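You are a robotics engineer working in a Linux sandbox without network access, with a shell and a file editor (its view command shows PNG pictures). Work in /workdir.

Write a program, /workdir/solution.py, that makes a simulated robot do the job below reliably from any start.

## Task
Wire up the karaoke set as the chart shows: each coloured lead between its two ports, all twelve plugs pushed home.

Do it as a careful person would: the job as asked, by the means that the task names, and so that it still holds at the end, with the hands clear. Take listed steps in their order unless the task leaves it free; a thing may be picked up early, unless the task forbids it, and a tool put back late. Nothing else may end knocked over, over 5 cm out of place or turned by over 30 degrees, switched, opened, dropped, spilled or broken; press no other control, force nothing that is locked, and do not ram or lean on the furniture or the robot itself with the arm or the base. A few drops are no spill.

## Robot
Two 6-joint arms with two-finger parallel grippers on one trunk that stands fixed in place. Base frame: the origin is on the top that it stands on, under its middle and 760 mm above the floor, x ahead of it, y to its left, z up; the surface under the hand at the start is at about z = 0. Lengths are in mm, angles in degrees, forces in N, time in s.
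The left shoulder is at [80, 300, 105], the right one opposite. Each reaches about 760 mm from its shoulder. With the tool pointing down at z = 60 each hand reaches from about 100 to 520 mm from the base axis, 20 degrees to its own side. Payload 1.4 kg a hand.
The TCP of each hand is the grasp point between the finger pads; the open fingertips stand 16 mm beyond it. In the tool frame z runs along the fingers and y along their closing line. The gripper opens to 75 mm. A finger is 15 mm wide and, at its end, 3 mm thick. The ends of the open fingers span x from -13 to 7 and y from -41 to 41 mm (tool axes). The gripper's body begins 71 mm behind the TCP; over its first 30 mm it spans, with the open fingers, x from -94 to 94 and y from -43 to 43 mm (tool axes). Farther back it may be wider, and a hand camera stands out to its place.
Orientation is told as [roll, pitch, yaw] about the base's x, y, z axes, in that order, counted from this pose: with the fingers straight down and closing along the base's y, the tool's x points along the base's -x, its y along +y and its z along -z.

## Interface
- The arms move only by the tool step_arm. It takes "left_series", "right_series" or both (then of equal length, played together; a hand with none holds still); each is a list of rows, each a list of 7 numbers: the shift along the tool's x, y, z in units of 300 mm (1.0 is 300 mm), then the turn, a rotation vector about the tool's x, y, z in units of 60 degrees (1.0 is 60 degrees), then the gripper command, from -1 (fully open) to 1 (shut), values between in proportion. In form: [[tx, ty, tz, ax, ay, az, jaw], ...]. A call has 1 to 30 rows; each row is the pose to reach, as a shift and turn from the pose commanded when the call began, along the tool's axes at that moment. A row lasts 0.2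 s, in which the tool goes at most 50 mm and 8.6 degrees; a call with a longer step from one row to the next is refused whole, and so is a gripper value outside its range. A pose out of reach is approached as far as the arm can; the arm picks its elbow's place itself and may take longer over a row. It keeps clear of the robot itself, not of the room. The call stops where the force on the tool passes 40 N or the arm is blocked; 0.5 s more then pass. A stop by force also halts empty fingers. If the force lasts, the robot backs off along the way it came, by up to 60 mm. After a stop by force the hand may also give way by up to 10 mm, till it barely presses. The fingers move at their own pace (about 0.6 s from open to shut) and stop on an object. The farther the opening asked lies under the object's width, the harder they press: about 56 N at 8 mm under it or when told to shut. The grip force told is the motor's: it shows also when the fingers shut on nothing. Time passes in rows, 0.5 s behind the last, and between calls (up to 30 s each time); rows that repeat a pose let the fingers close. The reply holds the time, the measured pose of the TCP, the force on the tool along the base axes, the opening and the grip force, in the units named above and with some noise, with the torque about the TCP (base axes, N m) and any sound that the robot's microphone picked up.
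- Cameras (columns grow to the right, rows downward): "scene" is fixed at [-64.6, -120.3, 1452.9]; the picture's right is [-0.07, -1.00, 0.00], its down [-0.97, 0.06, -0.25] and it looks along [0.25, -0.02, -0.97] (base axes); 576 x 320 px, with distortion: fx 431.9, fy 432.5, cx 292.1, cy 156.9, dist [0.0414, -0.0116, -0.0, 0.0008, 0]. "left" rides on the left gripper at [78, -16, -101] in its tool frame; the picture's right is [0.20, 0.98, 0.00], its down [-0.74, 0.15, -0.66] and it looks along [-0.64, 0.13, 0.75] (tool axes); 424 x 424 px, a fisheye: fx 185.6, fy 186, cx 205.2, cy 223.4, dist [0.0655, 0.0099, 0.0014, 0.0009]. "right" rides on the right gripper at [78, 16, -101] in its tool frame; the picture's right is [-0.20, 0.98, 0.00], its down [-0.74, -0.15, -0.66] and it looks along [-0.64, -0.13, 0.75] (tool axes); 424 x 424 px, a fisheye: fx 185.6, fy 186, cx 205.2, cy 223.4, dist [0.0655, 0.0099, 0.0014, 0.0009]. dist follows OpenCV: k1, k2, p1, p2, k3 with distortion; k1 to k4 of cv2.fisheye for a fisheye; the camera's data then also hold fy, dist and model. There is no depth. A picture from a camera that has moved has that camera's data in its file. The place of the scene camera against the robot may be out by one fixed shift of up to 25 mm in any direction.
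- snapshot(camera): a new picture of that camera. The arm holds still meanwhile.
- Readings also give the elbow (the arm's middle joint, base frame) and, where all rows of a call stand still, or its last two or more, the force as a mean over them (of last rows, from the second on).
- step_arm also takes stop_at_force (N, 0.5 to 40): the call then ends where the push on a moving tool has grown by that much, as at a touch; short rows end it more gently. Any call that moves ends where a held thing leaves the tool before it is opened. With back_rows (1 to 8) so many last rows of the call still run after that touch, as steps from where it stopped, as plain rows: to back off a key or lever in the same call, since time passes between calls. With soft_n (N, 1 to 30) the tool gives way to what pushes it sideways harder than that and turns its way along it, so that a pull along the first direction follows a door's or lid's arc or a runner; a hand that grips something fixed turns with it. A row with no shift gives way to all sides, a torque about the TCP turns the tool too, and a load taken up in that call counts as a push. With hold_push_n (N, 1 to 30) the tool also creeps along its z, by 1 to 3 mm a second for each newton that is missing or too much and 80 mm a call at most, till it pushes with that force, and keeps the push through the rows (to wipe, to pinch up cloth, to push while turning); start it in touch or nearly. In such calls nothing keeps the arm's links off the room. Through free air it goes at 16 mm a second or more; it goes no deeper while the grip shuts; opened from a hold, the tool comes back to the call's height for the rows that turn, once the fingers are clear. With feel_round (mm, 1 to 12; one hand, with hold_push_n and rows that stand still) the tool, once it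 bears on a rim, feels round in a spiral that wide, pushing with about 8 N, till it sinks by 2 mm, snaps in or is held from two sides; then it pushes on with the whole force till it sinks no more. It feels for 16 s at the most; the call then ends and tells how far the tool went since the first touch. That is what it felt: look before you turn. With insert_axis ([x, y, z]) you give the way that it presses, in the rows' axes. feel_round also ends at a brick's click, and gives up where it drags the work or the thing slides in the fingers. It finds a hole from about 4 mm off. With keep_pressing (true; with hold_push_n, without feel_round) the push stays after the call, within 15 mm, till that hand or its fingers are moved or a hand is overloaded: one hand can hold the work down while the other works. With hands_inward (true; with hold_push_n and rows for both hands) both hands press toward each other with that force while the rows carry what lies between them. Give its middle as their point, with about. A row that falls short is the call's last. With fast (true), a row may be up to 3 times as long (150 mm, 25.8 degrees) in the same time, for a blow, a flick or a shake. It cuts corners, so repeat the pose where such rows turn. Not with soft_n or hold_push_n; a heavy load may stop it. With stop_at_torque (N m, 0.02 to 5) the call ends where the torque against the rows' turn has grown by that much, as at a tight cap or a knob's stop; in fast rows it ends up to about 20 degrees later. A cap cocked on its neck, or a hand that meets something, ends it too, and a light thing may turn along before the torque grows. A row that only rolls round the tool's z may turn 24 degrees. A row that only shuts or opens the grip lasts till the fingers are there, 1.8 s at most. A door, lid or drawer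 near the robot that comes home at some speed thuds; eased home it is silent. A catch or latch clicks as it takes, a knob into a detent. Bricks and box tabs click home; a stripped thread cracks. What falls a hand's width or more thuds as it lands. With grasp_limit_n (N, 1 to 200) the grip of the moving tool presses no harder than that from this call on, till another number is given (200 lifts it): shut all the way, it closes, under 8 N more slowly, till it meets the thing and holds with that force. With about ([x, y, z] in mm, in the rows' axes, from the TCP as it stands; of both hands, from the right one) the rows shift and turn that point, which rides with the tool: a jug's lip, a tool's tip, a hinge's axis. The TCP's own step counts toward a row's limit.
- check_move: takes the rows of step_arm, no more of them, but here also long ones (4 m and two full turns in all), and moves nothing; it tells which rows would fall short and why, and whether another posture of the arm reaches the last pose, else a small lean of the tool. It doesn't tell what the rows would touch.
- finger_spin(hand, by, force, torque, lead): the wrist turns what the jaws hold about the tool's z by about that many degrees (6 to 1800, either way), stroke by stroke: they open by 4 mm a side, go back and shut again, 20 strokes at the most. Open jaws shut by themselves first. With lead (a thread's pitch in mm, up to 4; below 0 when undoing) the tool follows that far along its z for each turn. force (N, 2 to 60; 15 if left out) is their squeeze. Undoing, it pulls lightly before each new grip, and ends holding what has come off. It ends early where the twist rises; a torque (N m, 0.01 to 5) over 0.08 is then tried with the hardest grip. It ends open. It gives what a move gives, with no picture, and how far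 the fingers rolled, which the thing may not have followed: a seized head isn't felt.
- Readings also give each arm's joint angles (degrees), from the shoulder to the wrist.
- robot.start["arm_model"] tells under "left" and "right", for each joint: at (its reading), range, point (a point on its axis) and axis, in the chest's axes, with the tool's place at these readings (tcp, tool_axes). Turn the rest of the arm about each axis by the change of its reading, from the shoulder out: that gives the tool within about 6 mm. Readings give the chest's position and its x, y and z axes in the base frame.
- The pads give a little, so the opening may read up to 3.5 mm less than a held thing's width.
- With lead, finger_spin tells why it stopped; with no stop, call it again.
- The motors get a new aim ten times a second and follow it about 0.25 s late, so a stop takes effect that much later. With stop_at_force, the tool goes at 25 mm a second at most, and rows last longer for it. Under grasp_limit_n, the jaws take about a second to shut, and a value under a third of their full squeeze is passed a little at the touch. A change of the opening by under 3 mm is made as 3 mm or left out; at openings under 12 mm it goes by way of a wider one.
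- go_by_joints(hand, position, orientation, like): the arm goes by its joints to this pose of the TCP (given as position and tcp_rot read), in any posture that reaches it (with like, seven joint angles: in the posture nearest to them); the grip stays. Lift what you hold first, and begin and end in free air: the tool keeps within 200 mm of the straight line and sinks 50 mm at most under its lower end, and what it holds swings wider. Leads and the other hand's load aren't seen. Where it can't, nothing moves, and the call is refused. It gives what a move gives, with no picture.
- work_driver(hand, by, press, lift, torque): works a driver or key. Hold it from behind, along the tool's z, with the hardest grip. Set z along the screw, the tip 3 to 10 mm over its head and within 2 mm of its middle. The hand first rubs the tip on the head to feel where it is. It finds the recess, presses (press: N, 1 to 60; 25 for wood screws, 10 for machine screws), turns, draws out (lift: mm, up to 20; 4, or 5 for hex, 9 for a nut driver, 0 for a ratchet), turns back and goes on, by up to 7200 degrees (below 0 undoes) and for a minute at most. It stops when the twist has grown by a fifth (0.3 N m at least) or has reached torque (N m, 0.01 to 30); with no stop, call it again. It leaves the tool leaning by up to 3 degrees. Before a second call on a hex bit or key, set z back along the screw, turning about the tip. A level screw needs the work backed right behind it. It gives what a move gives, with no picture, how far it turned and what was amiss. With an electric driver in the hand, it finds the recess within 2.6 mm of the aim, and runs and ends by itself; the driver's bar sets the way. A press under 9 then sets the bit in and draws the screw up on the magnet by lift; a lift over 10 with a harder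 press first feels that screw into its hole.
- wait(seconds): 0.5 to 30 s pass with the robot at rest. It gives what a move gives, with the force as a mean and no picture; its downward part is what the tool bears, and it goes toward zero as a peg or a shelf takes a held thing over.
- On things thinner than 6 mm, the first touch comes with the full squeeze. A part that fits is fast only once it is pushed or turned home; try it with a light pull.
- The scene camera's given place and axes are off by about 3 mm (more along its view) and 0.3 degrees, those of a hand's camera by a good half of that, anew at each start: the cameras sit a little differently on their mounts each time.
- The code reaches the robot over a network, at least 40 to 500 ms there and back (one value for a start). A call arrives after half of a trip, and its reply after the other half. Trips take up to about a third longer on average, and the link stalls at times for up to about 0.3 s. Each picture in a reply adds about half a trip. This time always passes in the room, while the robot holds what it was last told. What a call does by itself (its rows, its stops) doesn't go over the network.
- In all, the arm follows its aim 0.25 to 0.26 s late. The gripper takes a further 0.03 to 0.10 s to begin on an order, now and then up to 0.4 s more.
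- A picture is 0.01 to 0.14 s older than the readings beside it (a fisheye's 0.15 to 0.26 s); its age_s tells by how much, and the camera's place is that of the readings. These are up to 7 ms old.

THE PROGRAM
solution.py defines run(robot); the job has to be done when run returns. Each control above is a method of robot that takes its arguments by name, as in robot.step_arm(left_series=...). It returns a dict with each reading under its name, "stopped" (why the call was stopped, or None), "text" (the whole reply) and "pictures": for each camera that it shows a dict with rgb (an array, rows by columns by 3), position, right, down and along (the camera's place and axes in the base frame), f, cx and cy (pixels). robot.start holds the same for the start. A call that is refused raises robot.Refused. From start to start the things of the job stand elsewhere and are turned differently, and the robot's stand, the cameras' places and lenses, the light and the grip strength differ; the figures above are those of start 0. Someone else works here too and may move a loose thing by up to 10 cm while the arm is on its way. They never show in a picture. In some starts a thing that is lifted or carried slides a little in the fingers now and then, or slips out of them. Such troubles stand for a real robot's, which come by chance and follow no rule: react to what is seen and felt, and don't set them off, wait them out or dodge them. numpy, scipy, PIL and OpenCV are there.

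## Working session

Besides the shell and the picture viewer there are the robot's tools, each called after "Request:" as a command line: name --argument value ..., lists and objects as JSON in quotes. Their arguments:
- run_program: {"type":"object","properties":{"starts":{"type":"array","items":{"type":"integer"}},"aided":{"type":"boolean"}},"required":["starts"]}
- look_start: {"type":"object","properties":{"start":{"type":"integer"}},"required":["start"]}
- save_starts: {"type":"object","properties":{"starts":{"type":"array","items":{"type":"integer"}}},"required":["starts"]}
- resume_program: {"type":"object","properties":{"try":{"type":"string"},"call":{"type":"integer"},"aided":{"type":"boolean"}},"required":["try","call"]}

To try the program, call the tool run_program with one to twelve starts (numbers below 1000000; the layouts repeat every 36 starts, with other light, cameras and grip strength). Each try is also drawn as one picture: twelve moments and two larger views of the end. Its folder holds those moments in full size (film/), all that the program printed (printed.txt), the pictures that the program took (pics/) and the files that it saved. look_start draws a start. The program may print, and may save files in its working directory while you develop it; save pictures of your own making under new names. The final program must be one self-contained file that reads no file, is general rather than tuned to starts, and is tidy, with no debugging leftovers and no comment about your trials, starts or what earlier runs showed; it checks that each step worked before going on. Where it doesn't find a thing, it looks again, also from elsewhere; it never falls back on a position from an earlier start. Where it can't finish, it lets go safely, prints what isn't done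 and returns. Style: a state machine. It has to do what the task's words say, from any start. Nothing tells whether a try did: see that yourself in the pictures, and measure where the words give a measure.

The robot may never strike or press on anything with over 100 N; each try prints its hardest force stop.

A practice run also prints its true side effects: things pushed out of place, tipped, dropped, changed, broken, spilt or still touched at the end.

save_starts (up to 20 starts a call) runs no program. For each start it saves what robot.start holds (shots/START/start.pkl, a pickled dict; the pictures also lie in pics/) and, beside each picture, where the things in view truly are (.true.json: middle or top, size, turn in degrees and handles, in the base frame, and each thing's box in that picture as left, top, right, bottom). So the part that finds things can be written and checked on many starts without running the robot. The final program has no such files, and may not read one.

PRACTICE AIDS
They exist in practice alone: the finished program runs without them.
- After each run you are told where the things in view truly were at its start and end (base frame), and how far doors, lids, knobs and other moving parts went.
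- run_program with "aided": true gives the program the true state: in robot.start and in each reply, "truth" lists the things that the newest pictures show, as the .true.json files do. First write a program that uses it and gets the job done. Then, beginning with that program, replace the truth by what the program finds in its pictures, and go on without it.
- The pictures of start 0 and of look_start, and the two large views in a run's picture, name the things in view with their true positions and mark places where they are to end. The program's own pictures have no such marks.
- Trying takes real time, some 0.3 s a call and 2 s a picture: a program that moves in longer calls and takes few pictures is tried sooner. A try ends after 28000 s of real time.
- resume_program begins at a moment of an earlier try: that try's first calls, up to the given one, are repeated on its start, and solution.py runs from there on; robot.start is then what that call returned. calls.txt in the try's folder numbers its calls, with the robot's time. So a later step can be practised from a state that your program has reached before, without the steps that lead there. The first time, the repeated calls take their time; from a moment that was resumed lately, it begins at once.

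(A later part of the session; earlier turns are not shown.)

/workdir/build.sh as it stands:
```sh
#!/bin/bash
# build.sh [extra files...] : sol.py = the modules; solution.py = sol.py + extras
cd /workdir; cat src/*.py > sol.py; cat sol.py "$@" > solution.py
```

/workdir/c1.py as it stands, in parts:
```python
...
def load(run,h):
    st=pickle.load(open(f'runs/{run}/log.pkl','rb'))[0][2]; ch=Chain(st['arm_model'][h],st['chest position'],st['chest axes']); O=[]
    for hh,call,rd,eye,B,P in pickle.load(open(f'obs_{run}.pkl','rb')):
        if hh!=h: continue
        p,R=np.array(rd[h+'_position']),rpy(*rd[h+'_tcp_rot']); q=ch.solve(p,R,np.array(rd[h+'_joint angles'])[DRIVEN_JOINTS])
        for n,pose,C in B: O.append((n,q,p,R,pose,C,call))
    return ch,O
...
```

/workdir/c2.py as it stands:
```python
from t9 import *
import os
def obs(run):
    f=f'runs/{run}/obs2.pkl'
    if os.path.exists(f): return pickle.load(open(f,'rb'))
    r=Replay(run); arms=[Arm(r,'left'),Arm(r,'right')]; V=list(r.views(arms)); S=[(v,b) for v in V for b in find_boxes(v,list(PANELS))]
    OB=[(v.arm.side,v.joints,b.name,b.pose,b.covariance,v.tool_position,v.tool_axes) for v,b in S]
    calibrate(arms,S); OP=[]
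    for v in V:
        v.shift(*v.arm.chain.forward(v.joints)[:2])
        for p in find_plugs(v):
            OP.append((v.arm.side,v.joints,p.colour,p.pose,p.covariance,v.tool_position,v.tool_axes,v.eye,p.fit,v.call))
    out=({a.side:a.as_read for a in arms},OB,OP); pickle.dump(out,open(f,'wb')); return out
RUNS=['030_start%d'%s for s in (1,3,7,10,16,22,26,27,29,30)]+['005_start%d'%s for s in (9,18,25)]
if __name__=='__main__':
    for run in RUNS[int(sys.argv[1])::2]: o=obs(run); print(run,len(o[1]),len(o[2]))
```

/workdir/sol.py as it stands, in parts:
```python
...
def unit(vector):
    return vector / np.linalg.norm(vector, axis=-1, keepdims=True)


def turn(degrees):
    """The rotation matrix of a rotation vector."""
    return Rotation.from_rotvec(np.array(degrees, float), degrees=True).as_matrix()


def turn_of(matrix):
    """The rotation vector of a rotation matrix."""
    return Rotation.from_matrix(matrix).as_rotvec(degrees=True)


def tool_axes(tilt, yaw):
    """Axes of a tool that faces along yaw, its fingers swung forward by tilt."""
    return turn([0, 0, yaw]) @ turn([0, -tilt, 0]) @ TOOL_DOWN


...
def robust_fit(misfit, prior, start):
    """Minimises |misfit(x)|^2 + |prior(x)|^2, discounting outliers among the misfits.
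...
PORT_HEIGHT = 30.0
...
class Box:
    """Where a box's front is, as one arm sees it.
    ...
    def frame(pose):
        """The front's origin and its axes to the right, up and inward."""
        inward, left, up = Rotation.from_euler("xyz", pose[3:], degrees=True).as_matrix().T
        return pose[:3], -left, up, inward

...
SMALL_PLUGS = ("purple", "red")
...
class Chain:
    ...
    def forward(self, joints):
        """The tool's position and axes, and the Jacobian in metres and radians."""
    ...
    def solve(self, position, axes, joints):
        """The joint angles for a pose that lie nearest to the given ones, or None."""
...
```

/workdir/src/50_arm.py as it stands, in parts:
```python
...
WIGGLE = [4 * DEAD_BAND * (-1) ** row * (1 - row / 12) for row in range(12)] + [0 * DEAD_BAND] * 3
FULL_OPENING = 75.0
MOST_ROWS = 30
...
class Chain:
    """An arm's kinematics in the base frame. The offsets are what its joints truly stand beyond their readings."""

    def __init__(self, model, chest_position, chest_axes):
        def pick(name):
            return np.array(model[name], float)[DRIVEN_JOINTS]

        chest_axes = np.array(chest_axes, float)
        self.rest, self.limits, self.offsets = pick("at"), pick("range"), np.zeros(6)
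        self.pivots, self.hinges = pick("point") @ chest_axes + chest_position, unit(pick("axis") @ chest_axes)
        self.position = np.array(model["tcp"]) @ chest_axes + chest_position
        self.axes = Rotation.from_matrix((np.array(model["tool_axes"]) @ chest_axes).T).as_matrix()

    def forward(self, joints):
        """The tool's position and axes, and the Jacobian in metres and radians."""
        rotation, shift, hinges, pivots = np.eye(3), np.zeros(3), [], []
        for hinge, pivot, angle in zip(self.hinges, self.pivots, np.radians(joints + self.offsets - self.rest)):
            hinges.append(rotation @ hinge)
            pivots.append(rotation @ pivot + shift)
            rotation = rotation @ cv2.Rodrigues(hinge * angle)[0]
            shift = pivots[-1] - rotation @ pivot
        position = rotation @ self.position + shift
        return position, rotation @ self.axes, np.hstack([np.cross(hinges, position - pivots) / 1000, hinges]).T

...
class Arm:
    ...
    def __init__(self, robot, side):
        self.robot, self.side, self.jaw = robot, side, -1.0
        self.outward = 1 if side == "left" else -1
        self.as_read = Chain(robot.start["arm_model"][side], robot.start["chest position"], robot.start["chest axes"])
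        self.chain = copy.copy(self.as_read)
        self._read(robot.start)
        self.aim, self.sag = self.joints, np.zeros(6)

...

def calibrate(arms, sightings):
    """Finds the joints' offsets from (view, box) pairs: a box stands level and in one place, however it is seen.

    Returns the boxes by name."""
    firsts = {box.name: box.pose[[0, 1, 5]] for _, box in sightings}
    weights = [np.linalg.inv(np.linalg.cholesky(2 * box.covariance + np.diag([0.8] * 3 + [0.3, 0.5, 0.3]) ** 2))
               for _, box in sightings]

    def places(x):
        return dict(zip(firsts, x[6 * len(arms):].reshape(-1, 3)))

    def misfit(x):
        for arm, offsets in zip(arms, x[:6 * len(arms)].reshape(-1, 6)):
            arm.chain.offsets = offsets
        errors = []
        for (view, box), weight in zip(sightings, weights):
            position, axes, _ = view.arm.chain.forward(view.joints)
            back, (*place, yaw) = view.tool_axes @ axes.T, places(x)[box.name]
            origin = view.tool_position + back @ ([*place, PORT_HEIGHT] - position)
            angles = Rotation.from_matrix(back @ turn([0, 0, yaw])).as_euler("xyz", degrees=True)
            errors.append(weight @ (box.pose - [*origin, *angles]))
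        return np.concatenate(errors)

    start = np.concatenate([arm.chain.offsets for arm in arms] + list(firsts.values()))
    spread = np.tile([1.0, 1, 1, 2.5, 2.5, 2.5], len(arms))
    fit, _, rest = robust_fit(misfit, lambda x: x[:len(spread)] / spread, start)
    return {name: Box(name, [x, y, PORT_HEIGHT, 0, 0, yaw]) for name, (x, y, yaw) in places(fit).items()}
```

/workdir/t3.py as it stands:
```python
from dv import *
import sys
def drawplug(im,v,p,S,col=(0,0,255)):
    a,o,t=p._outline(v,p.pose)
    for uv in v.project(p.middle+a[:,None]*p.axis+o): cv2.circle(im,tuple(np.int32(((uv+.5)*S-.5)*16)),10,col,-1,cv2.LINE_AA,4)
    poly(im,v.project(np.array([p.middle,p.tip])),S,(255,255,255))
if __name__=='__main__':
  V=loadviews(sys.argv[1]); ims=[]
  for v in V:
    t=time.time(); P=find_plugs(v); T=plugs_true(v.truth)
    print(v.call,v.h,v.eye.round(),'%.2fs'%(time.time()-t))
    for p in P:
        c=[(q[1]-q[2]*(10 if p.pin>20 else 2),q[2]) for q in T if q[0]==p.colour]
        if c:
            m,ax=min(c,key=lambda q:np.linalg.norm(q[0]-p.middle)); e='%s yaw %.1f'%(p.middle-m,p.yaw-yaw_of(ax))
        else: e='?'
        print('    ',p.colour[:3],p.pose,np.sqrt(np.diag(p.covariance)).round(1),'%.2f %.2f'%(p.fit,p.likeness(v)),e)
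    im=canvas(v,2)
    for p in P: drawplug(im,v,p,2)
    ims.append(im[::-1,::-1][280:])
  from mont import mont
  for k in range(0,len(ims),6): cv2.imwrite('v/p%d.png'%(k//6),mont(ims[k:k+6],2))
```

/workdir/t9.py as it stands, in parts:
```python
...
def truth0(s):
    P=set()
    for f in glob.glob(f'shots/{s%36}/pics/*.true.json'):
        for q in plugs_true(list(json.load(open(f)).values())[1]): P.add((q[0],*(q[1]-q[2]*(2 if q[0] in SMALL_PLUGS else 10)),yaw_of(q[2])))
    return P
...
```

```bash
cd /workdir && cat > c3.py <<'EOF'
from c2 import *
from scipy.optimize import least_squares
def corr(ch,q,x,mode):
    d=x[:6] if 'j' in mode else np.zeros(6)
    p,R,J=ch.forward(q+d)
    if 'g' in mode:
        g=J.T@np.r_[0,0,-1,np.cross(-0.1*R[:,2],[0,0,-1])]; p,R,_=ch.forward(q+d+x[12:18]*g*np.array([0,3,3,10,10,10]))
    if 't' in mode: p=p+R@x[6:9]; R=R@turn(x[9:12])
    return p,R
def fit(run,h,mode,sig=np.r_[[3]*6,[2]*3,[.3]*3,[2]*6]):
    CH,OB,OP=obs(run); ch=copy.copy(CH[h]); ch.offsets=np.zeros(6); T=truth0(int(run.split('start')[1]))
    OB=[o for o in OB if o[0]==h]; names=sorted({o[2] for o in OB}); PP=[]
    for s,q,c,pose,C,p,R,eye,ft,call in OP:
        t=[np.array(t[1:]) for t in T if t[0]==c]
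        if s!=h or not t: continue
        t=min(t,key=lambda t:np.linalg.norm(t[:2]-pose[:2]))
        if np.linalg.norm(t[:2]-pose[:2])<30 and ft>.65 and abs(pose[4]-t[3])<10: PP.append((q,R.T@unit(pose[:3]-eye),R.T@(eye-p),np.r_[t[:2],6 if c in SMALL_PLUGS else 7.5]))
    def res(x,raw=False):
        r=[];s=[]
        for _,q,n,pose,C,p,R in OB:
            p1,R1=corr(ch,q,x,mode); D=R1@R.T; b=x[18+3*names.index(n):][:3]
            pos=p+D.T@(np.array([b[0],b[1],30])-p1); ang=Rotation.from_matrix(D.T@turn([0,0,b[2]])).as_euler('xyz',degrees=True)
            e=pose-np.r_[pos,ang]; r.append(e if raw else np.linalg.solve(np.linalg.cholesky(2*C+np.diag([.7,.7,.7,.2,.2,.2])**2),e))
        for q,ray,eye,t in PP:
            p1,R1=corr(ch,q,x,mode); e=t-p1-R1@eye; d=R1@ray; s.append(e-d*(e@d))
        return (np.array(r),np.array(s)) if raw else np.r_[np.concatenate(r),np.concatenate(s)/1.0,x[:18]/sig]
    x0=np.r_[np.zeros(18),np.concatenate([[o[3][[0,1,5]] for o in OB if o[2]==n][0] for n in names])]
    s=least_squares(res,x0,loss='soft_l1',f_scale=2,max_nfev=25); e,f=res(s.x,True)
    return s,e,f,names,ch
if __name__=='__main__':
  for run in RUNS[int(sys.argv[1])::2]:
    for h in ('left','right'):
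      for mode in sys.argv[2:]:
        s,e,f,names,ch=fit(run,h,mode); q=ch.solve(np.array([330,200*(1 if h=='left' else -1),30]),tool_axes(45,0),ch.rest); p0,R0,_=ch.forward(q); p1,R1=corr(ch,q,s.x,mode)
        print(run[4:].ljust(7),h[0],mode.ljust(3),'%3.0f'%s.cost,np.median(abs(e),0).round(1),'%.1f'%np.median(np.linalg.norm(f,axis=1)),s.x[:6].round(1),s.x[6:12].round(1) if 't' in mode else '',s.x[13:18].round(1) if 'g' in mode else '','tcp',(p1-p0).round(),turn_of(R1@R0.T).round(1))
EOF
(OMP_NUM_THREADS=1 python3 c3.py 0 j jt > /tmp/a & OMP_NUM_THREADS=1 python3 c3.py 1 j jt > /tmp/b; wait; cat /tmp/a /tmp/b | sed 's/  */ /g')
```

```text
start1 l j 70 [1.6 1.1 1.8 0.5 0.9 0.7] 1.9 [ 1.1 -0.7 0.6 -0.3 1.4 1.5] tcp [-2. -2. 1.] [-0.4 -0.8 0.9]
start1 l jt 31 [0.8 0.7 1.2 0.3 0.4 0.2] 0.8 [ 0.5 -0.1 -0.1 -0.4 1.5 1. ] [ 6.3 -1.2 -3.8 0.1 -0.5 0. ] tcp [-5. -1. 1.] [-0.1 -1.5 1.1]
start1 r j 327 [1.1 1.9 1.6 0.3 1.1 0.4] 3.1 [-0.2 1.8 -2.2 2.4 0.2 -1.5] tcp [ 2. -2. -0.] [-2.2 1.7 0.7]
start1 r jt 58 [0.7 0.5 0.6 0.2 0.4 0.3] 0.6 [ 0. 1.2 0.3 1.2 0.1 -1.2] [-6.6 0.7 -3.6 0.2 -1.6 -0. ] tcp [-4. -4. -2.] [-2.3 0.7 0.7]
start7 l j 373 [1.5 0.7 2.6 0.4 1.3 0.3] 3.9 [-2.2 -0.6 0.2 0.6 -3.4 2. ] tcp [-2. 0. -1.] [-3.6 1.4 1.3]
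start7 l jt 92 [1.7 0.8 0.9 0.1 0.5 0.2] 0.9 [-1.1 1. -0.6 0.4 -3.6 2.4] [ 6.1 7.5 -6.4 -0.3 -1.4 -0.1] tcp [-10. 1. -3.] [-3.5 0.6 0.8]
start7 r j 172 [1.2 1.2 2.4 0.4 1.2 1.4] 2.7 [ 2.2 -1. 0.5 -2.7 1. 0.2] tcp [ 4. 12. 9.] [ 1.1 -3.2 1.4]
start7 r jt 71 [2.6 1.2 1.6 0.3 0.4 1.4] 1.5 [ 1.8 0.8 -3.5 -0.7 1.7 0.4] [17.5 -2.3 -1.7 0.3 -0.8 0. ] tcp [ 4. 13. 9.] [ 0.7 -4.4 0.1]
start16 l j 295 [0.4 1.6 0.7 0.2 1. 0.2] 3.5 [-0.2 1. -1.1 1.1 0.5 -1.1] tcp [ 2. 2. -0.] [ 1.5 0.7 -0.3]
start16 l jt 54 [0.7 0.6 0.4 0.1 0.2 0.2] 0.7 [ 0.2 1. -0. 0.8 0.6 -0.5] [-4.6 1.7 -0.8 0.1 -1.4 -0. ] tcp [-0. 5. -2.] [ 1.5 -0.1 -0.2]
start16 r j 48 [1.4 2. 1. 0.1 0.9 0.4] 2.1 [-0.2 1. -0.6 0.9 0.4 -3. ] tcp [-0. -5. -3.] [-2.9 1. 1.7]
start16 r jt 15 [0.6 0.7 0.7 0.2 0.4 0.3] 0.7 [-0.5 0.3 0.8 0.3 -0. -3. ] [-3.3 4.2 -0.1 0.3 -0.7 -0.1] tcp [-2. -3. -5.] [-3. 0.5 1.5]
start26 l j 136 [0.8 3.9 1.7 0.4 0.8 0.3] 5.0 [ 0.3 1.4 -1.5 1.8 2.7 -1.9] tcp [2. 7. 0.] [4. 0.5 0.1]
start26 l jt 25 [0.3 0.2 0.8 0.5 0.6 0.3] 0.9 [ 0.2 0.6 0.5 1.5 2.2 -1.7] [-8.5 -3.3 -0.3 -0. -1.1 0.1] tcp [-0. 7. -2.] [4. 0.4 0. ]
start26 r j 456 [0.8 2.1 2.9 0.3 0.5 0.4] 5.1 [-2.8 1.5 -0.5 3.1 -1.3 -0.3] tcp [ -6. -15. -11.] [-1.2 4.1 -1.8]
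start26 r jt 159 [0.8 0.7 1.8 0.4 0.2 0.2] 1.9 [-1.8 0.8 2.2 2.9 -1.2 1.5] [-15. 0.9 -2.6 -0.4 -1.5 0. ] tcp [-10. -15. -11.] [-0.7 4.2 -1.9]
start29 l j 310 [1.4 4.3 2.9 0.6 1.2 0.5] 3.2 [ 2.4 -1.9 1.1 -2.5 1.6 -0. ] tcp [ 2. -9. 9.] [-0.6 -3.4 -1.3]
start29 l jt 194 [0.8 1.1 2.5 0.3 0.4 0.2] 1.5 [ 1.4 -0.4 -2.5 -1.3 1.7 -1.1] [16.1 0.4 0.9 -0.3 -0.1 0. ] tcp [ 5. -10. 8.] [ 0. -4.3 -0.8]
start29 r j 836 [2.4 2.6 2.6 0.2 0.8 0.5] 7.7 [ 1.2 -2.4 1.2 -3.9 -1.1 -0.1] tcp [ 5. 13. 12.] [ 3.1 -4. 2. ]
start29 r jt 370 [1.5 0.6 4.8 0.2 0.7 0.3] 1.9 [-0.1 -0.2 -1.8 -3.6 -1.1 -0.3] [18.6 -2.6 -4.9 0. 0.2 0. ] tcp [ 3. 10. 9.] [ 3.1 -4.3 0.8]
start9 l j 110 [0.9 1.3 0.4 0.4 0.7 0.3] 0.6 [ 0.2 -0.1 0. 0.2 0.9 -1.5] tcp [-0. 3. 0.] [ 1.7 -0.2 -0.7]
start9 l jt 75 [1. 1. 0.5 0.2 0.6 0.3] 0.6 [ 0.4 0.2 -0. 0.4 0.7 -1.4] [-1.3 1.3 -0.4 -0.1 -0.8 -0. ] tcp [-1. 3. -0.] [ 1.8 -0.5 -0.8]
start9 r j 917 [1.2 2.8 1.5 0.4 0.8 0.3] 5.8 [-1.4 1.2 -1.2 3.1 -1.2 4.8] tcp [-4. -3. -6.] [ 2.6 3.2 -4.1]
start9 r jt 284 [1. 1.3 1.5 0.2 0.9 0.4] 1.6 [-0.2 0.2 0.5 3. -0.3 5.5] [-9.9 -2.2 1.8 -0.6 -0.7 0.1] tcp [-4. -6. -5.] [ 2.7 2.6 -3.7]
start25 l j 504 [1.3 0.7 1.8 0.4 1. 0.3] 3.3 [ 0.6 -1.7 1.5 -2.3 0.6 -1.1] tcp [ 1. -1. 4.] [-0. -2.4 -0.9]
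start25 l jt 239 [0.8 1.4 1.1 0.3 0.6 0.4] 1.4 [ 0.2 -0.4 0. -1.8 0.2 -1.3] [ 6.4 -1.9 -2.7 -0.3 -0.7 0. ] tcp [-1. -4. 3.] [ 0.3 -2.7 -0.8]
start25 r j 92 [1. 0.6 0.4 0.3 0.8 0.3] 0.9 [-0. -0.2 -0.2 0.6 0.3 -0.1] tcp [-0. -1. 1.] [-0.3 0. -0.1]
start25 r jt 77 [1. 0.7 0.5 0.2 0.8 0.3] 0.8 [-0. 0. -0. 0.5 0.2 -0.1] [-1.1 0.2 -1.9 0. -0.4 -0. ] tcp [-2. -1. 1.] [-0.5 -0. -0.1]
start3 l j 86 [0.5 1.2 1. 0.4 0.5 0.2] 2.3 [-1. 1.1 -0.9 2.1 0.9 1.3] tcp [-1. 8. -3.] [0.7 1.6 2.5]
start3 l jt 28 [0.2 0.5 0.6 0.4 0.3 0.2] 0.9 [-0.2 0.7 0.8 1.7 0.7 2.2] [-8.3 0.7 -1.4 0.2 -1. -0. ] tcp [-4. 8. -4.] [0.4 1.5 2.2]
start3 r j 641 [0.8 3.4 3.5 0.5 1.2 0.3] 6.0 [-1.7 2.8 -2.4 4.2 -1. -4.4] tcp [ -3. -11. -8.] [-4.5 4.5 2.2]
start3 r jt 169 [0.9 0.9 4. 0.4 0.7 0.3] 1.7 [-0.8 1.2 1.8 2.7 -0.9 -3.7] [-15.5 1.4 -4.4 0.2 -1.9 -0.1] tcp [-10. -12. -8.] [-4.7 3.5 2.5]
start10 l j 26 [0.2 0.6 0.5 0.3 0.9 0.3] 1.0 [-0.2 0.4 -0.7 1.1 0.1 1.7] tcp [-0. 0. -0.] [-0.7 0.7 1.5]
start10 l jt 13 [0.2 0.3 0.3 0.3 0.3 0.2] 0.5 [ 0. 0.3 0. 0.6 -0. 1.8] [-1. 1.7 -2. -0.1 -0.7 -0. ] tcp [-3. 1. -1.] [-0.8 0.2 1.3]
start10 r j 128 [1.2 1.1 1.5 0.3 1. 0.3] 1.4 [ 0.5 0.4 -0.6 0.4 0.4 -1. ] tcp [1. 1. 1.] [-1.1 0. 1. ]
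start10 r jt 53 [0.7 0.8 0.8 0.2 0.3 0.4] 0.7 [-0. 0.4 -0.3 0.2 0.2 -1.2] [ 1.5 3.1 -1.6 0.1 -1.1 -0.1] tcp [-2. 2. -0.] [-1.3 -0.8 0.7]
start22 l j 67 [0.7 0.2 1.7 0.5 1. 0.2] 1.9 [-0. -0.1 0. 0.3 0.5 2.5] tcp [-0. 0. -0.] [-1.3 0. 2.1]
start22 l jt 21 [0.6 0.2 0.5 0.3 0.4 0.2] 0.5 [ 0.4 0.4 -0. 0. 0.6 2.8] [ 2.1 4.6 -3. 0.1 -0.9 -0.1] tcp [-4. 2. -1.] [-1.5 -0.8 1.9]
start22 r j 794 [1.4 4.2 5. 0.5 0.8 0.6] 8.0 [-2.8 3.3 -2.7 3.6 0.5 -1.3] tcp [ 3. -17. -6.] [-3.1 3.6 -2.2]
start22 r jt 285 [0.8 1.6 3. 0.2 0.3 0.3] 1.3 [-1. 0.6 2.1 2.5 0.4 -0.4] [-21.4 3.2 3.2 -0.2 -1.6 -0. ] tcp [ 1. -13. -8.] [-2.9 2.8 -0.9]
start27 l j 43 [1.2 0.6 1.2 0.4 1.5 0.2] 1.0 [ 0.5 0.7 -0.9 1.8 0.3 -1.6] tcp [-2. 1. -1.] [ 2.1 1.3 -1.4]
start27 l jt 22 [0.7 0.4 0.7 0.2 0.8 0.2] 0.5 [-0.1 0.9 -0.2 1.1 0.2 -1.9] [ 1.7 -2.8 -4.2 -0.1 -1. 0.1] tcp [-7. 1. -3.] [ 2.4 0.5 -1.2]
start27 r j 138 [1. 0.5 1.3 0.3 0.5 0.1] 2.0 [ 0.6 -0.6 0.2 -0.4 1. 3.5] tcp [1. 4. 3.] [ 2.2 -1. -2.4]
start27 r jt 63 [0.6 0.5 0.9 0.3 0.6 0.2] 1.0 [ 0.2 -0. -0.2 -0.5 0.9 3.1] [ 4.3 1.4 -2.9 -0.2 -0.5 0. ] tcp [-2. 4. 2.] [ 2.1 -1.5 -2.4]
start30 l j 187 [0.9 1. 2.2 0.3 0.3 0.1] 5.1 [-0.5 2.1 -1.3 2.5 3.3 2.2] tcp [ 0. 12. -5.] [2.3 1.6 4.1]
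start30 l jt 48 [0.6 0.5 1.5 0.4 0.2 0.2] 1.3 [-0.4 1.3 1. 2.4 2.9 3.1] [-11.1 -5.9 -0.8 0. -1.2 0. ] tcp [-3. 10. -7.] [2.2 1.7 4.5]
start30 r j 196 [0.9 0.8 2. 0.3 0.6 0.3] 2.5 [ 0.7 -0.4 -0.3 0.2 0.3 -0.7] tcp [0. 3. 3.] [-0.4 -0.5 1. ]
start30 r jt 56 [0.8 0.5 1.1 0.3 0.4 0.2] 0.9 [ 0.1 0.3 -0.5 -0.3 0.1 -1. ] [ 5.9 1.5 -5.4 0.1 -0.8 -0. ] tcp [-5. 2. 2.] [-0.7 -1.3 0.7]
start18 l j 151 [0.7 0.4 0.7 0.4 1.2 0.3] 0.9 [-0. 0.8 -1. 1.8 0.4 1. ] tcp [-1. 1. -2.] [0.3 1.3 1. ]
start18 l jt 98 [1. 0.6 0.7 0.2 0.7 0.3] 0.7 [-0.2 1.4 -1.3 2.2 0. 0.9] [-0. -0.5 -1.8 -0. -1.2 -0. ] tcp [-3. 1. -2.] [0.5 0.8 0.9]
start18 r j 408 [1.1 1. 1.6 0.5 0.8 0.3] 2.8 [ 0.4 0.1 -0.2 1.2 0.2 1.4] tcp [-3. 1. -2.] [ 0.3 0.9 -0.8]
start18 r jt 172 [1.7 1.2 1.2 0.2 0.6 0.4] 1.0 [0.1 0.3 0. 1.5 0.2 1.2] [-3.6 -0.9 0.6 -0.2 -1. 0. ] tcp [-2. -3. -2.] [-0. 0.5 -0.7]
```

```bash
cd /workdir && cat > c4.py <<'EOF'
import c3
from c3 import *
def corr(ch,q,x,mode):
    p0,R0,_=ch.forward(q); p,R=p0,R0
    if 'j' in mode: p,R,J=ch.forward(q+x[:6])
    if 'o' in mode: R=ch.forward(q+x[:6])[1]
    if 't' in mode: p=p+R@x[6:9]; R=R@turn(x[9:12])
    if 'b' in mode: p=p+x[12:15]; R=turn(x[15:18])@R
    return p,R
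c3.corr=corr
for run,h in [('030_start3','right'),('030_start22','right'),('030_start29','right'),('030_start29','left'),('005_start9','right'),('030_start7','left')][int(sys.argv[1])::2]:
      for mode,sig in (('t',np.r_[[3]*6,[5]*3,[4]*3,[5]*3,[4]*3]),('b',np.r_[[3]*6,[5]*3,[4]*3,[5]*3,[4]*3]),('ot',np.r_[[3]*6,[3]*3,[.5]*3,[5]*3,[4]*3]),('jt',np.r_[[3]*6,[15]*3,[4]*3,[5]*3,[4]*3]),('jtb',np.r_[[3]*6,[15]*3,[4]*3,[15]*3,[4]*3])):
        s,e,f,names,ch=fit(run,h,mode,sig)
        print(run[4:].ljust(7),h[0],mode.ljust(3),'%3.0f'%s.cost,np.median(abs(e),0).round(1),'%.1f'%np.median(np.linalg.norm(f,axis=1)),s.x[:6].round(1),s.x[6:12].round(1) if 't' in mode else '',s.x[12:18].round(1) if 'b' in mode else '')
EOF
(OMP_NUM_THREADS=1 python3 c4.py 0 > /tmp/a & OMP_NUM_THREADS=1 python3 c4.py 1 > /tmp/b; wait; cat /tmp/a /tmp/b | sed 's/  */ /g')
```

```text
start3 r t 1628 [2.6 5.8 7.6 2.4 0.7 0.6] 14.1 [0. 0. 0. 0. 0. 0.] [ 3.7 -6.5 5.8 -0.6 2.8 -4.8] 
start3 r b 1712 [2.4 8. 6.6 1.9 0.8 0.7] 15.7 [0. 0. 0. 0. 0. 0.] [-0. -0.8 -8.9 -2.7 2.7 3.7]
start3 r ot 429 [1.1 3. 4.1 1.3 0.8 0.7] 3.8 [ 0. 2.7 2.7 2.7 -1.1 -3.1] [ 4.1 -5.4 4.3 -0.1 -3.6 -0.1] 
start3 r jt 144 [0.9 1. 3.6 0.4 0.7 0.3] 1.5 [-0.9 1.1 2.4 2.2 -1. -1.4] [-16.4 0.5 -6.8 0.2 -2.1 -2.5] 
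start3 r jtb 26 [0.5 0.4 0.4 0.3 0.6 0.2] 0.6 [-0.3 0.6 -0.8 5.5 -0.6 -1.3] [-1.3 1.7 -5.4 0.5 -0.9 -2.4] [16.2 -1.3 -8.9 0.4 -0.5 -0.4]
start29 r t 1886 [5. 5.5 8.1 3. 1.2 0.9] 16.0 [0. 0. 0. 0. 0. 0.] [ -1.3 19.8 -11. -0.2 -3.4 1.9] 
start29 r b 1945 [5.6 5.5 7.9 2.5 1.5 0.9] 18.0 [0. 0. 0. 0. 0. 0.] [-2.9 17.4 7.9 1.9 -3.1 -0.5]
start29 r ot 813 [1.9 2.9 4.9 1.6 1.4 0.8] 6.4 [-0.2 -2.7 -2.7 -2.7 -2.2 -0.6] [-1.5 6.6 -9.6 1.5 1.7 -0. ] 
start29 r jt 353 [1.4 0.7 4.8 0.2 0.7 0.3] 2.0 [-0.1 -0.2 -1.7 -3.6 -1.1 -0.1] [18.7 -2.9 -5.2 0. 0.1 -0.1] 
start29 r jtb 186 [0.8 0.6 0.5 0.2 0.3 0.2] 0.5 [-0.2 0.8 -3.3 -2.7 -1.1 -0.3] [ -2.6 -10.1 0.5 -0. 1.3 -0. ] [-24.9 8.1 -9.1 -0.1 -2. -0.2]
start9 r t 2336 [3.4 5.8 4.9 1.9 0.7 1.2] 11.0 [0. 0. 0. 0. 0. 0.] [ 5.2 -1.2 1.8 -0.5 1.8 5.7] 
start9 r b 2355 [3.5 5.8 5.5 1.6 0.7 0.9] 9.8 [0. 0. 0. 0. 0. 0.] [-3.2 -2.3 -4.1 2.9 1.9 -4.9]
start9 r ot 907 [2.2 3.9 1.8 0.8 0.9 0.4] 4.0 [-1.2 1.8 1.8 1.8 -0. 4.8] [ 3.7 -2.5 3.7 -1.9 -2.1 0.1] 
start9 r jt 272 [1. 1.4 1.5 0.2 1. 0.4] 1.6 [-0.2 0.2 0.5 3. -0.3 2. ] [-9.8 -0.2 1.8 -0.7 -0.8 3.7] 
start9 r jtb 115 [0.9 1.2 0.7 0.3 0.8 0.4] 0.6 [-0.4 -0.3 0.2 3.6 -0.6 2. ] [ 0.3 2.1 -5. -0.5 -0.2 3.6] [13.2 -2.3 -5.3 -0.2 -0.5 -0. ]
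start22 r t 1324 [2. 4.3 5. 2.2 1.3 0.4] 7.6 [0. 0. 0. 0. 0. 0.] [ -7.1 -18.3 10.5 -0.2 1.9 -3.4] 
start22 r b 1379 [2. 5.7 4.8 2.1 1.4 0.4] 10.8 [0. 0. 0. 0. 0. 0.] [ 10.5 -15. -4.9 -2.5 1.8 2.7]
start22 r ot 447 [2. 3.9 4. 1.1 1. 0.5] 2.9 [-1.7 2.4 2.4 2.4 2.7 -0.9] [-3.3 -7.7 10.3 -3.1 -2.3 -0. ] 
start22 r jt 258 [0.8 1.8 2.9 0.2 0.3 0.3] 1.4 [-1. 0.6 2.3 2.4 0.4 -0.1] [-21.8 3.1 2.9 -0.2 -1.7 -0.3] 
start22 r jtb 168 [0.6 0.6 0.8 0.2 0.5 0.2] 0.5 [ 0.3 0.5 -0.6 5.2 0.8 -0.5] [ -8.9 -22. 2.3 0.1 -2.5 0.1] [15.4 21.7 -9. 0.5 1. -0.5]
start29 l t 644 [2.1 7.9 2.6 0.8 1.2 0.5] 6.7 [0. 0. 0. 0. 0. 0.] [-1.3 -8.6 -5.1 1.1 -3.3 -0.2] 
start29 l b 637 [1.2 7.3 3.3 0.8 1.4 0.8] 5.6 [0. 0. 0. 0. 0. 0.] [-0.9 -6.4 5. -1.4 -3.2 -0.6]
start29 l ot 365 [1.7 5.9 3.8 0.9 0.6 0.3] 4.3 [-0.6 -2. -2. -2. 1.4 -3.2] [ 0. -6.1 -7.7 -0.2 0.8 0.1] 
start29 l jt 180 [1. 1.2 2.8 0.3 0.4 0.2] 1.5 [ 1.4 -0.2 -3.3 -0.6 1.6 -0.4] [18. 1.1 3. -0.4 -0.2 0.7] 
start29 l jtb 121 [0.3 0.6 0.7 0.3 0.5 0.3] 0.7 [ 0.4 0.6 -2.9 -1.6 1.2 -0.6] [ 1.7 -5.9 2.8 -0.1 0.7 1.5] [-19.2 5.7 -5.7 -0.3 -1.4 0.2]
start7 l t 989 [3.3 2.2 4.3 1. 1.4 0.5] 8.2 [0. 0. 0. 0. 0. 0.] [ 4.6 -0.1 -5.1 1.6 0.4 -3.9] 
start7 l b 962 [1.9 2. 6. 0.7 1.3 1.1] 7.4 [0. 0. 0. 0. 0. 0.] [-6.2 0.8 1.6 -3.6 0.4 3.3]
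start7 l ot 201 [1.9 0.7 1.9 0.2 1.3 0.4] 1.5 [-1. 0.1 0.1 0.1 -5.2 2.5] [ 7.3 0.4 -4.5 -1.8 -1.6 -0.1] 
start7 l jt 74 [1.7 0.9 1. 0.1 0.4 0.2] 0.8 [-1.1 1.1 -0.6 0.3 -3.6 0.8] [ 6.5 6.2 -6.9 -0.3 -1.6 -1.7] 
start7 l jtb 42 [0.6 0.4 0.4 0.2 0.4 0.2] 0.6 [-1.2 1.5 -2.3 1.8 -3.6 1.3] [ 0.5 -7.9 -5.2 -0. -0.9 -1.8] [-7. 13.7 -8.5 0.6 -0.9 -0.4]
```

```bash
cd /workdir && cat > c5.py <<'EOF'
import c3
from c3 import *
def corr(ch,q,x,mode):
    p,R,J=ch.forward(q+x[:6])
    return p+R@x[6:9]+x[12:15],R@turn(x[9:12])
c3.corr=corr
out=[]
for run in RUNS[int(sys.argv[1])::2]:
    for h in ('left','right'):
        s,e,f,names,ch=fit(run,h,'',np.r_[1,1,1,4,4,4,[1.5]*3,[.3,1,.3],[15]*3,[4]*3]); o=1 if h=='left' else -1
        E=[]
        for P,t in ((None,0),((300,300,60),0),((400,300,60),0),((350,200,60),0),((330,200,30),45)):
            q=ch.rest if P is None else ch.solve(np.array(P)*[1,o,1],tool_axes(t,0),ch.rest); E.append(corr(ch,q,s.x,'')[0]-ch.forward(q)[0])
        out.append((s.x[:15],E))
        print(run[4:].ljust(7),h[0],'%3.0f'%s.cost,np.median(abs(e),0).round(1),'%.1f'%np.median(np.linalg.norm(f,axis=1)),s.x[:6].round(1),s.x[6:9].round(1),s.x[10].round(1),s.x[12:15].round(),E[0].round())
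pickle.dump(out,open('/tmp/c5_%s.pkl'%sys.argv[1],'wb'))
EOF
(OMP_NUM_THREADS=1 python3 c5.py 0 > /tmp/a & OMP_NUM_THREADS=1 python3 c5.py 1 > /tmp/b; wait; cat /tmp/a /tmp/b | sed 's/  */ /g'); python3 -c "
import pickle,numpy as np
np.set_printoptions(precision=1,suppress=True,linewidth=200)
o=pickle.load(open('/tmp/c5_0.pkl','rb'))+pickle.load(open('/tmp/c5_1.pkl','rb'))
X=np.array([a for a,b in o]);E=np.array([b for a,b in o]); print(X.mean(0));print(X.std(0));print(np.c_[E.mean(0),E.std(0)])"
```

```text
start1 l 18 [0.1 0.7 0.8 0.3 0.4 0.1] 0.8 [ 0.1 0.3 -1.3 0.4 1.3 0.7] [ 0.8 0.1 -2.3] -0.9 [-8. -2. -6.] [-5. 0. 0.]
start1 r 42 [0.5 0.3 0.4 0.2 0.4 0.2] 0.4 [ 0.1 1.1 -1.2 2.6 0.1 -1.2] [-3.7 -0.1 -3.1] -1.5 [ 3. 1. -5.] [ 1. 0. -2.]
start7 l 57 [0.7 0.7 0.7 0.1 0.4 0.2] 0.6 [-1. 1.5 -2.5 1.9 -3.5 2.5] [ 1.1 -0.5 -4.6] -1.8 [-7. 8. -8.] [-5. 2. -1.]
start7 r 24 [0.7 0.6 0.5 0.2 0.3 1.4] 0.6 [ 0.2 0.9 -1.2 -3.3 0.9 -0.7] [-0.4 0. -1. ] -1.2 [-21. 2. -1.] [-1. -1. -2.]
start16 l 39 [0.5 0.3 0.3 0.1 0.3 0.2] 0.6 [ 0.2 1. -1.6 2.2 0.7 -0.5] [-2.7 0. -0.4] -1.4 [ 2. 2. -6.] [ 2. 3. -3.]
start16 r 7 [0.7 0.4 0.7 0.2 0.4 0.3] 0.3 [-0.2 0.2 -0.4 1.6 0.1 -2.9] [-1. -0. -0.3] -0.8 [ 3. 4. -5.] [-1. 1. -3.]
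start26 l 10 [0.7 0.5 0.7 0.2 0.3 0.2] 0.5 [ 0.6 0.4 -0.8 2.9 2.4 -1.4] [-1.9 0. -0.6] -1.3 [ 7. -3. -4.] [1. 3. 0.]
start26 r 19 [0.3 0.3 0.2 0.2 0.3 0.1] 0.5 [-0.3 0.2 -1.1 6.7 -0.7 2.7] [-0.8 -0.3 -2.1] -0.9 [ 20. -2. -11.] [-2. -1. 1.]
start29 l 124 [0.5 0.5 0.7 0.3 0.4 0.3] 0.6 [ 0.2 0.2 -1.2 -3.1 1.1 -2. ] [ 0.2 -0.2 0.5] -0.7 [-20. -2. -2.] [-2. -2. -2.]
start29 r 192 [0.8 0.6 0.5 0.2 0.3 0.2] 0.6 [-0.4 0.8 -2.8 -3.1 -1.3 -0.4] [-2. -0.6 0.1] -0.8 [-24. -1. -7.] [ 1. -1. -3.]
start9 l 69 [0.9 0.8 0.5 0.2 0.6 0.3] 0.6 [ 0.2 0.2 -0.4 0.8 0.6 -1.5] [-2.7 0.7 -1.8] -0.9 [-1. 0. -4.] [ 0. 3. -1.]
start9 r 122 [1. 1.2 0.8 0.3 0.8 0.5] 0.6 [-0.4 -0.4 0.3 3.6 -0.6 5.5] [ 0.9 0. -4.6] -0.6 [13. -3. -5.] [-3. 1. 5.]
start25 l 137 [0.9 0.9 0.8 0.2 0.5 0.4] 0.6 [ 0.3 -0. -0.3 -1.7 0.3 -1.2] [-2.1 0.5 -0.1] -1.0 [-10. -2. -2.] [ 0. -1. -2.]
start25 r 69 [0.8 0.6 0.6 0.2 0.7 0.3] 0.7 [-0.1 -0.1 -0.6 1.1 0.1 -0.1] [-3.1 1.8 -4.3] -0.5 [-1. -2. -6.] [ 0. -1. 1.]
start3 l 10 [0.2 0.5 0.3 0.3 0.3 0.2] 0.3 [ 0.6 0.4 -0.9 3.7 1. 3. ] [-1.5 -0. -1. ] -1.0 [ 9. 2. -5.] [-1. 1. 1.]
start3 r 33 [0.4 0.4 0.4 0.2 0.6 0.1] 0.6 [-0.4 0.6 -1. 5.6 -0.7 -3.3] [-0.4 0.2 -4.4] -1.4 [17. 2. -8.] [-2. -1. 2.]
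start10 l 9 [0.3 0.3 0.3 0.3 0.3 0.3] 0.4 [ 0.2 0.4 -1. 1.5 -0. 2. ] [-0.5 -0. -1.3] -0.8 [ 0. 2. -4.] [-1. -0. 1.]
start10 r 38 [0.6 0.6 0.6 0.2 0.4 0.3] 0.6 [-0.1 0.7 -1.9 1.6 0.2 -1.3] [-0.5 0. -0.7] -1.2 [-3. 3. -7.] [-1. 1. -2.]
start22 l 11 [0.6 0.3 0.3 0.3 0.3 0.2] 0.6 [ 0.2 0.7 -1. 0.7 0.5 2.7] [-0.1 0. -1.9] -1.2 [-4. 4. -4.] [-2. 3. -0.]
start22 r 183 [0.6 0.5 1. 0.2 0.4 0.2] 0.9 [ 0.3 0.1 -0.5 5.2 0.8 0.2] [-5.9 -1. 2.2] -1.2 [19. 1. -7.] [ 5. -1. -4.]
start27 l 15 [0.6 0.2 0.4 0.1 0.6 0.3] 0.4 [-0.1 1. -1.8 2.4 0.1 -2. ] [ 0.8 -0.1 -3.1] -1.2 [-2. -3. -6.] [-5. -1. 1.]
start27 r 36 [0.4 0.4 0.5 0.2 0.6 0.2] 0.6 [ 0.2 0.5 -1.6 0.6 0.9 3. ] [-0.8 0.1 -1.4] -0.7 [-6. 1. -6.] [-1. 2. -1.]
start30 l 10 [0.1 0.1 0.1 0.2 0.1 0.2] 0.6 [ 0.4 0.7 -0.5 4.3 3.3 3.7] [-1.4 -0.1 -0.8] -0.9 [13. -4. -4.] [-1. 1. -1.]
start30 r 31 [0.6 0.5 0.5 0.2 0.6 0.2] 0.5 [ 0. 0.6 -1.3 0.3 0.1 -1.1] [ 0.5 0.1 -4.2] -1.0 [-7. 2. -4.] [-3. 1. 1.]
start18 l 86 [0.7 0.8 0.7 0.2 0.6 0.3] 0.7 [-0.1 1.1 -1.5 2.6 -0.1 1. ] [-1.1 -2.9 -4.4] -1.3 [ 1. 3. -5.] [-2. -0. 2.]
start18 r 147 [1.3 1. 1.1 0.3 0.6 0.4] 0.8 [-0. 0.1 -0.3 1.9 0.1 1.1] [-0.3 0.1 -1.5] -1.0 [ 4. -1. -3.] [-2. -0. 1.]
[ 0.   0.5 -1.1  1.6  0.3  0.3 -1.1 -0.1 -1.8 -0.  -1.   0.  -0.1  0.5 -5.2]
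[ 0.3  0.4  0.7  2.5  1.2  2.2  1.6  0.7  1.8  0.2  0.3  0.  11.3  2.8  2.1]
[[-1.2  0.5 -0.4  2.2  1.3  2. ]
 [-0.3  0.7  0.   2.3  1.2  1.7]
 [-0.8  0.4 -0.8  2.3  1.2  1.8]
 [-0.2  0.2 -0.6  2.3  3.6  1.8]
 [-0.7  0.1 -2.   3.7  5.1  7.2]]
```

```bash
cd /workdir && python3 - <<'EOF'
import re
s=open('src/50_arm.py').read()
s=s.replace('''    """An arm's kinematics in the base frame. The offsets are what its joints truly stand beyond their readings."""
''','''    """An arm's kinematics in the base frame."""
''')
s=s.replace('''        self.rest, self.limits, self.offsets = pick("at"), pick("range"), np.zeros(6)
''','''        self.rest, self.limits = pick("at"), pick("range")
''')
s=s.replace('''    def forward(self, joints):''','''    def corrected(self, errors):
        """The chain as it truly is, given how far each joint, the hand's pitch and its place at rest are off."""
        chain = copy.copy(self)
        chain.rest, chain.axes = self.rest - errors[:6], self.axes @ turn([0, errors[6], 0])
        shift = self.position + errors[7:] - chain.forward(self.rest)[0]
        chain.pivots, chain.position = self.pivots + shift, self.position + shift
        return chain

    def forward(self, joints):''')
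s=s.replace("np.radians(joints + self.offsets - self.rest)","np.radians(joints - self.rest)")
s=s.replace("        self.chain = copy.copy(self.as_read)\n","        self.chain = self.as_read.corrected(USUAL_ERRORS)\n")
s=s.replace('''FULL_OPENING = 75.0''','''USUAL_ERRORS = np.array([0, 0.5, -1.1, 1.6, 0, 0, -1, 0, 0, 0])  # see Chain.corrected
ERROR_SPREAD = np.array([0.3, 0.4, 0.6, 3, 2, 3, 0.3, 2, 2, 2])
FULL_OPENING = 75.0''')
i=s.index('def calibrate')
s=s[:i]+'''def calibrate(arms, sightings):
    """Corrects the arms' chains from (view, box) pairs: a box stands level and in one place, however it is seen.

    Returns the boxes by name."""
    firsts = {box.name: box.pose[[0, 1, 5]] for _, box in sightings}
    weights = [np.linalg.inv(np.linalg.cholesky(2 * box.covariance + np.diag([0.8] * 3 + [0.3, 0.5, 0.3]) ** 2))
               for _, box in sightings]
    usual, spread = np.tile(USUAL_ERRORS, len(arms)), np.tile(ERROR_SPREAD, len(arms))

    def places(x):
        return dict(zip(firsts, x[len(usual):].reshape(-1, 3)))

    def misfit(x):
        for arm, errors in zip(arms, np.split(x[:len(usual)], len(arms))):
            arm.chain = arm.as_read.corrected(errors)
        misses = []
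        for (view, box), weight in zip(sightings, weights):
            position, axes, _ = view.arm.chain.forward(view.joints)
            back, (*place, yaw) = view.tool_axes @ axes.T, places(x)[box.name]
            origin = view.tool_position + back @ ([*place, PORT_HEIGHT] - position)
            angles = Rotation.from_matrix(back @ turn([0, 0, yaw])).as_euler("xyz", degrees=True)
            misses.append(weight @ (box.pose - [*origin, *angles]))
        return np.concatenate(misses)

    fit, _, _ = robust_fit(misfit, lambda x: (x[:len(usual)] - usual) / spread, np.concatenate([usual, *firsts.values()]))
    return {name: Box(name, [x, y, PORT_HEIGHT, 0, 0, yaw]) for name, (x, y, yaw) in places(fit).items()}
'''
open('src/50_arm.py','w').write(s)
EOF
./build.sh; R="030_start1 030_start3 030_start7 030_start10 030_start16"; S="030_start22 030_start26 030_start27 030_start29 030_start30"; (OMP_NUM_THREADS=1 python3 t9.py $R > /tmp/a & OMP_NUM_THREADS=1 python3 t9.py $S > /tmp/b; wait; cat /tmp/a /tmp/b | sed 's/  */ /g' | cut -c1-170)
```

```text
030_start1 4:MICS 6:MICS 8:MICS 12:MIXER 12:LEFT 12:MICS 15:MIXER 15:RIGHT 15:MUSIC 17:MIXER 17:MUSIC 19:MIXER 19:LEFT 19:MICS 21:MIXER 21:RIGHT 21:MICS 23:MIXER 23:LEFT 
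 1 20 mean [ 8.49 2.46 -7.22 0.47 -1.23 0.89] sd [2.31 5.56 2.57 2.57 2.17 0.06] minfit 0.77
 -1 30 mean [ 4.26 -0.24 -3.68 -6.41 -0.39 0.97] sd [ 1.54 3.59 1.35 32.35 1.16 0.05] minfit 0.77
030_start3 4:MICS 6:MICS 8:MICS 12:MIXER 12:LEFT 12:MICS 15:MIXER 15:RIGHT 15:MUSIC 17:MIXER 17:MUSIC 19:MIXER 19:MICS 21:MIXER 21:MICS 23:MIXER 23:MICS 25:MUSIC
 false 4 yellow [ 328.01 449.62 13.67 -0.87 -145.57] 0.5
 false 6 yellow [ 322.14 512.08 20.87 -5.72 -130.37] 0.53125
 false 6 yellow [ 401.89 446.26 6.21 3.54 -116.04] 0.5
 false 10 yellow [ 319.51 440.63 20.56 -3.85 -109.33] 0.5
 1 14 mean [ 3.89 0.38 -4.93 -12.12 0.25 0.95] sd [ 2.99 3.5 1.92 45.21 1.02 0.05] minfit 0.75
 -1 25 mean [ 7.51 -1.6 -7.69 -0.1 -0.4 0.93] sd [2.22 5.87 2.58 1.5 1.87 0.06] minfit 0.75
030_start7 4:MIXER 4:LEFT 4:MICS 6:MIXER 6:MICS 8:MIXER 8:RIGHT 10:MIXER 10:MICS 12:MIXER 12:RIGHT 12:MUSIC 14:LEFT 14:MICS 16:LEFT 19:RIGHT 19:MUSIC 21:MUSIC 23:MUSIC 27
 false 14 yellow [ 342.29 748.62 13.77 -4.73 -130.94] 0.5
 1 34 mean [ 12.43 2.61 -7.94 -11.28 -0.85 0.93] sd [ 3.48 5.85 2.17 40.18 2.15 0.05] minfit 0.76
 -1 11 mean [ 7.56 -1.56 -7.08 -1.42 -1.26 0.93] sd [3.19 5.85 4.36 1.97 2.31 0.04] minfit 0.76
030_start10 4:MICS 6:MICS 8:MICS 12:MIXER 12:LEFT 12:MICS 15:MIXER 15:RIGHT 15:MUSIC 17:MIXER 17:MUSIC 19:MIXER 19:LEFT 19:RIGHT 19:MICS 21:MIXER 21:MICS 23:MIXER 23:LEFT
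 1 19 mean [ 4.63 0.82 -5.28 0.08 -0.31 0.95] sd [0.9 3.86 1.41 1.89 1.45 0.07] minfit 0.78
 -1 25 mean [ 5.61 -2.14 -6.9 -0.53 -0.62 0.95] sd [0.99 4.85 1.6 1.14 0.83 0.04] minfit 0.78
030_start16 4:MIXER 4:LEFT 4:MICS 6:MIXER 8:MIXER 8:RIGHT 8:MICS 8:MUSIC 10:MIXER 10:MICS 10:MUSIC 12:MIXER 12:RIGHT 12:MUSIC 14:LEFT 14:MICS 16:MICS 19:MUSIC 21:MUSIC 23
 1 31 mean [-0.18 -0.65 -2.42 -0.38 0.04 0.98] sd [1.61 2.78 1.65 1.13 0.96 0.05] minfit 0.76
 -1 7 mean [ 3.19 -1.04 -6.99 -0.42 -0.52 0.96] sd [0.9 4.46 1.42 1.67 0.99 0.04] minfit 0.76
030_start22 4:MICS 6:MICS 8:MICS 12:MIXER 12:LEFT 12:MICS 15:MIXER 15:RIGHT 17:MIXER 19:MIXER 19:MICS 21:MIXER 21:MICS 23:MIXER 23:LEFT 23:MICS 25:RIGHT 25:MUSIC
 1 17 mean [ 2.72 -0.05 -4.84 -1.22 -0.34 0.97] sd [1.93 3.89 2.47 1.08 1.95 0.04] minfit 0.78
 -1 26 mean [-1.16 -1.04 -3.33 -0.69 0.01 0.95] sd [2.05 4.71 2.71 1.79 1. 0.05] minfit 0.78
030_start26 4:MICS 6:MICS 8:MICS 12:MIXER 12:LEFT 12:MICS 15:MIXER 15:MUSIC 17:MIXER 17:MUSIC 19:MIXER 19:MICS 21:MIXER 21:MICS 23:MIXER 23:LEFT 23:MICS
 false 4 yellow [ 327.65 449.14 13.6 -0.96 -146.79] 0.53125
 false 6 yellow [ 320.18 511.03 21.63 -5.58 -130.91] 0.5
 1 13 mean [ 1.94 -0.9 -4.08 -13.24 -0.41 0.97] sd [ 1.88 2.74 2.09 46.87 1.18 0.03] minfit 0.82
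 -1 22 mean [ 6.44 -4.2 -6.06 -0.07 -0.55 0.96] sd [1.92 4.32 1.6 1.97 1.23 0.05] minfit 0.82
030_start27 4:MICS 6:MICS 8:MICS 10:MICS 12:MIXER 12:LEFT 12:MICS 15:MIXER 15:RIGHT 15:MUSIC 17:MIXER 17:MUSIC 19:MIXER 19:LEFT 19:MICS 21:MIXER 21:MICS 23:MIXER 23:LEFT 
 false 4 yellow [ 328.21 509.86 25.1 -6.66 -115.54] 0.59375
 false 6 yellow [228.98 634.14 8.72 0.37 70.29] 0.5
 false 6 yellow [ 329.31 505.05 22.66 -5.17 -133.3 ] 0.59375
 false 8 yellow [ 332.29 438.95 17.42 0.12 -117.91] 0.5
 1 18 mean [ 8.02 -0.26 -4.78 -0.74 -0.89 0.96] sd [2.54 3.24 1.31 1.65 1.14 0.05] minfit 0.75
 -1 30 mean [ 4.48 -2.62 -4.22 -0.9 -0.68 0.94] sd [1.9 3.57 1.92 2.44 1.41 0.06] minfit 0.75
030_start29 4:LEFT 4:MICS 6:MICS 8:MICS 10:MIXER 10:MICS 12:MIXER 12:LEFT 12:MICS 15:MIXER 15:RIGHT 17:MIXER 19:MIXER 19:MICS 21:MIXER 21:MICS 23:MIXER 23:LEFT 23:MICS 25
 false 4 yellow [ 324.39 513.02 22.4 -6.76 -135.77] 0.53125
 false 6 yellow [ 321.5 512.6 21.8 -2.6 -123.52] 0.5
 1 14 mean [ 3.41 3.07 -4.72 -0.42 -0.16 0.97] sd [1.13 3.72 1.41 1.23 0.8 0.03] minfit 0.86
 -1 19 mean [ 3.11 0.07 -4.7 0.12 -0.27 0.98] sd [0.94 3.6 1.1 0.86 1. 0.03] minfit 0.86
030_start30 4:MICS 6:MICS 8:MICS 10:MICS 12:MIXER 12:LEFT 12:MICS 15:MIXER 15:RIGHT 15:MUSIC 17:MIXER 17:MUSIC 19:MIXER 19:LEFT 19:MICS 21:MIXER 21:MICS 23:MIXER 23:LEFT 
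 false 6 yellow [ 325.73 450.56 14.63 -0.97 -117.34] 0.59375
 false 10 yellow [ 322.01 438.94 19.52 -3.83 -104.38] 0.5
 1 14 mean [ 4.76 0.27 -5.16 0.25 0.07 0.96] sd [2. 3.37 1.76 1.05 1.01 0.04] minfit 0.83
 -1 25 mean [ 6.37 -2.32 -4.21 -0.05 -0.38 0.97] sd [1.21 2.97 1.24 1.06 1.27 0.04] minfit 0.83
```

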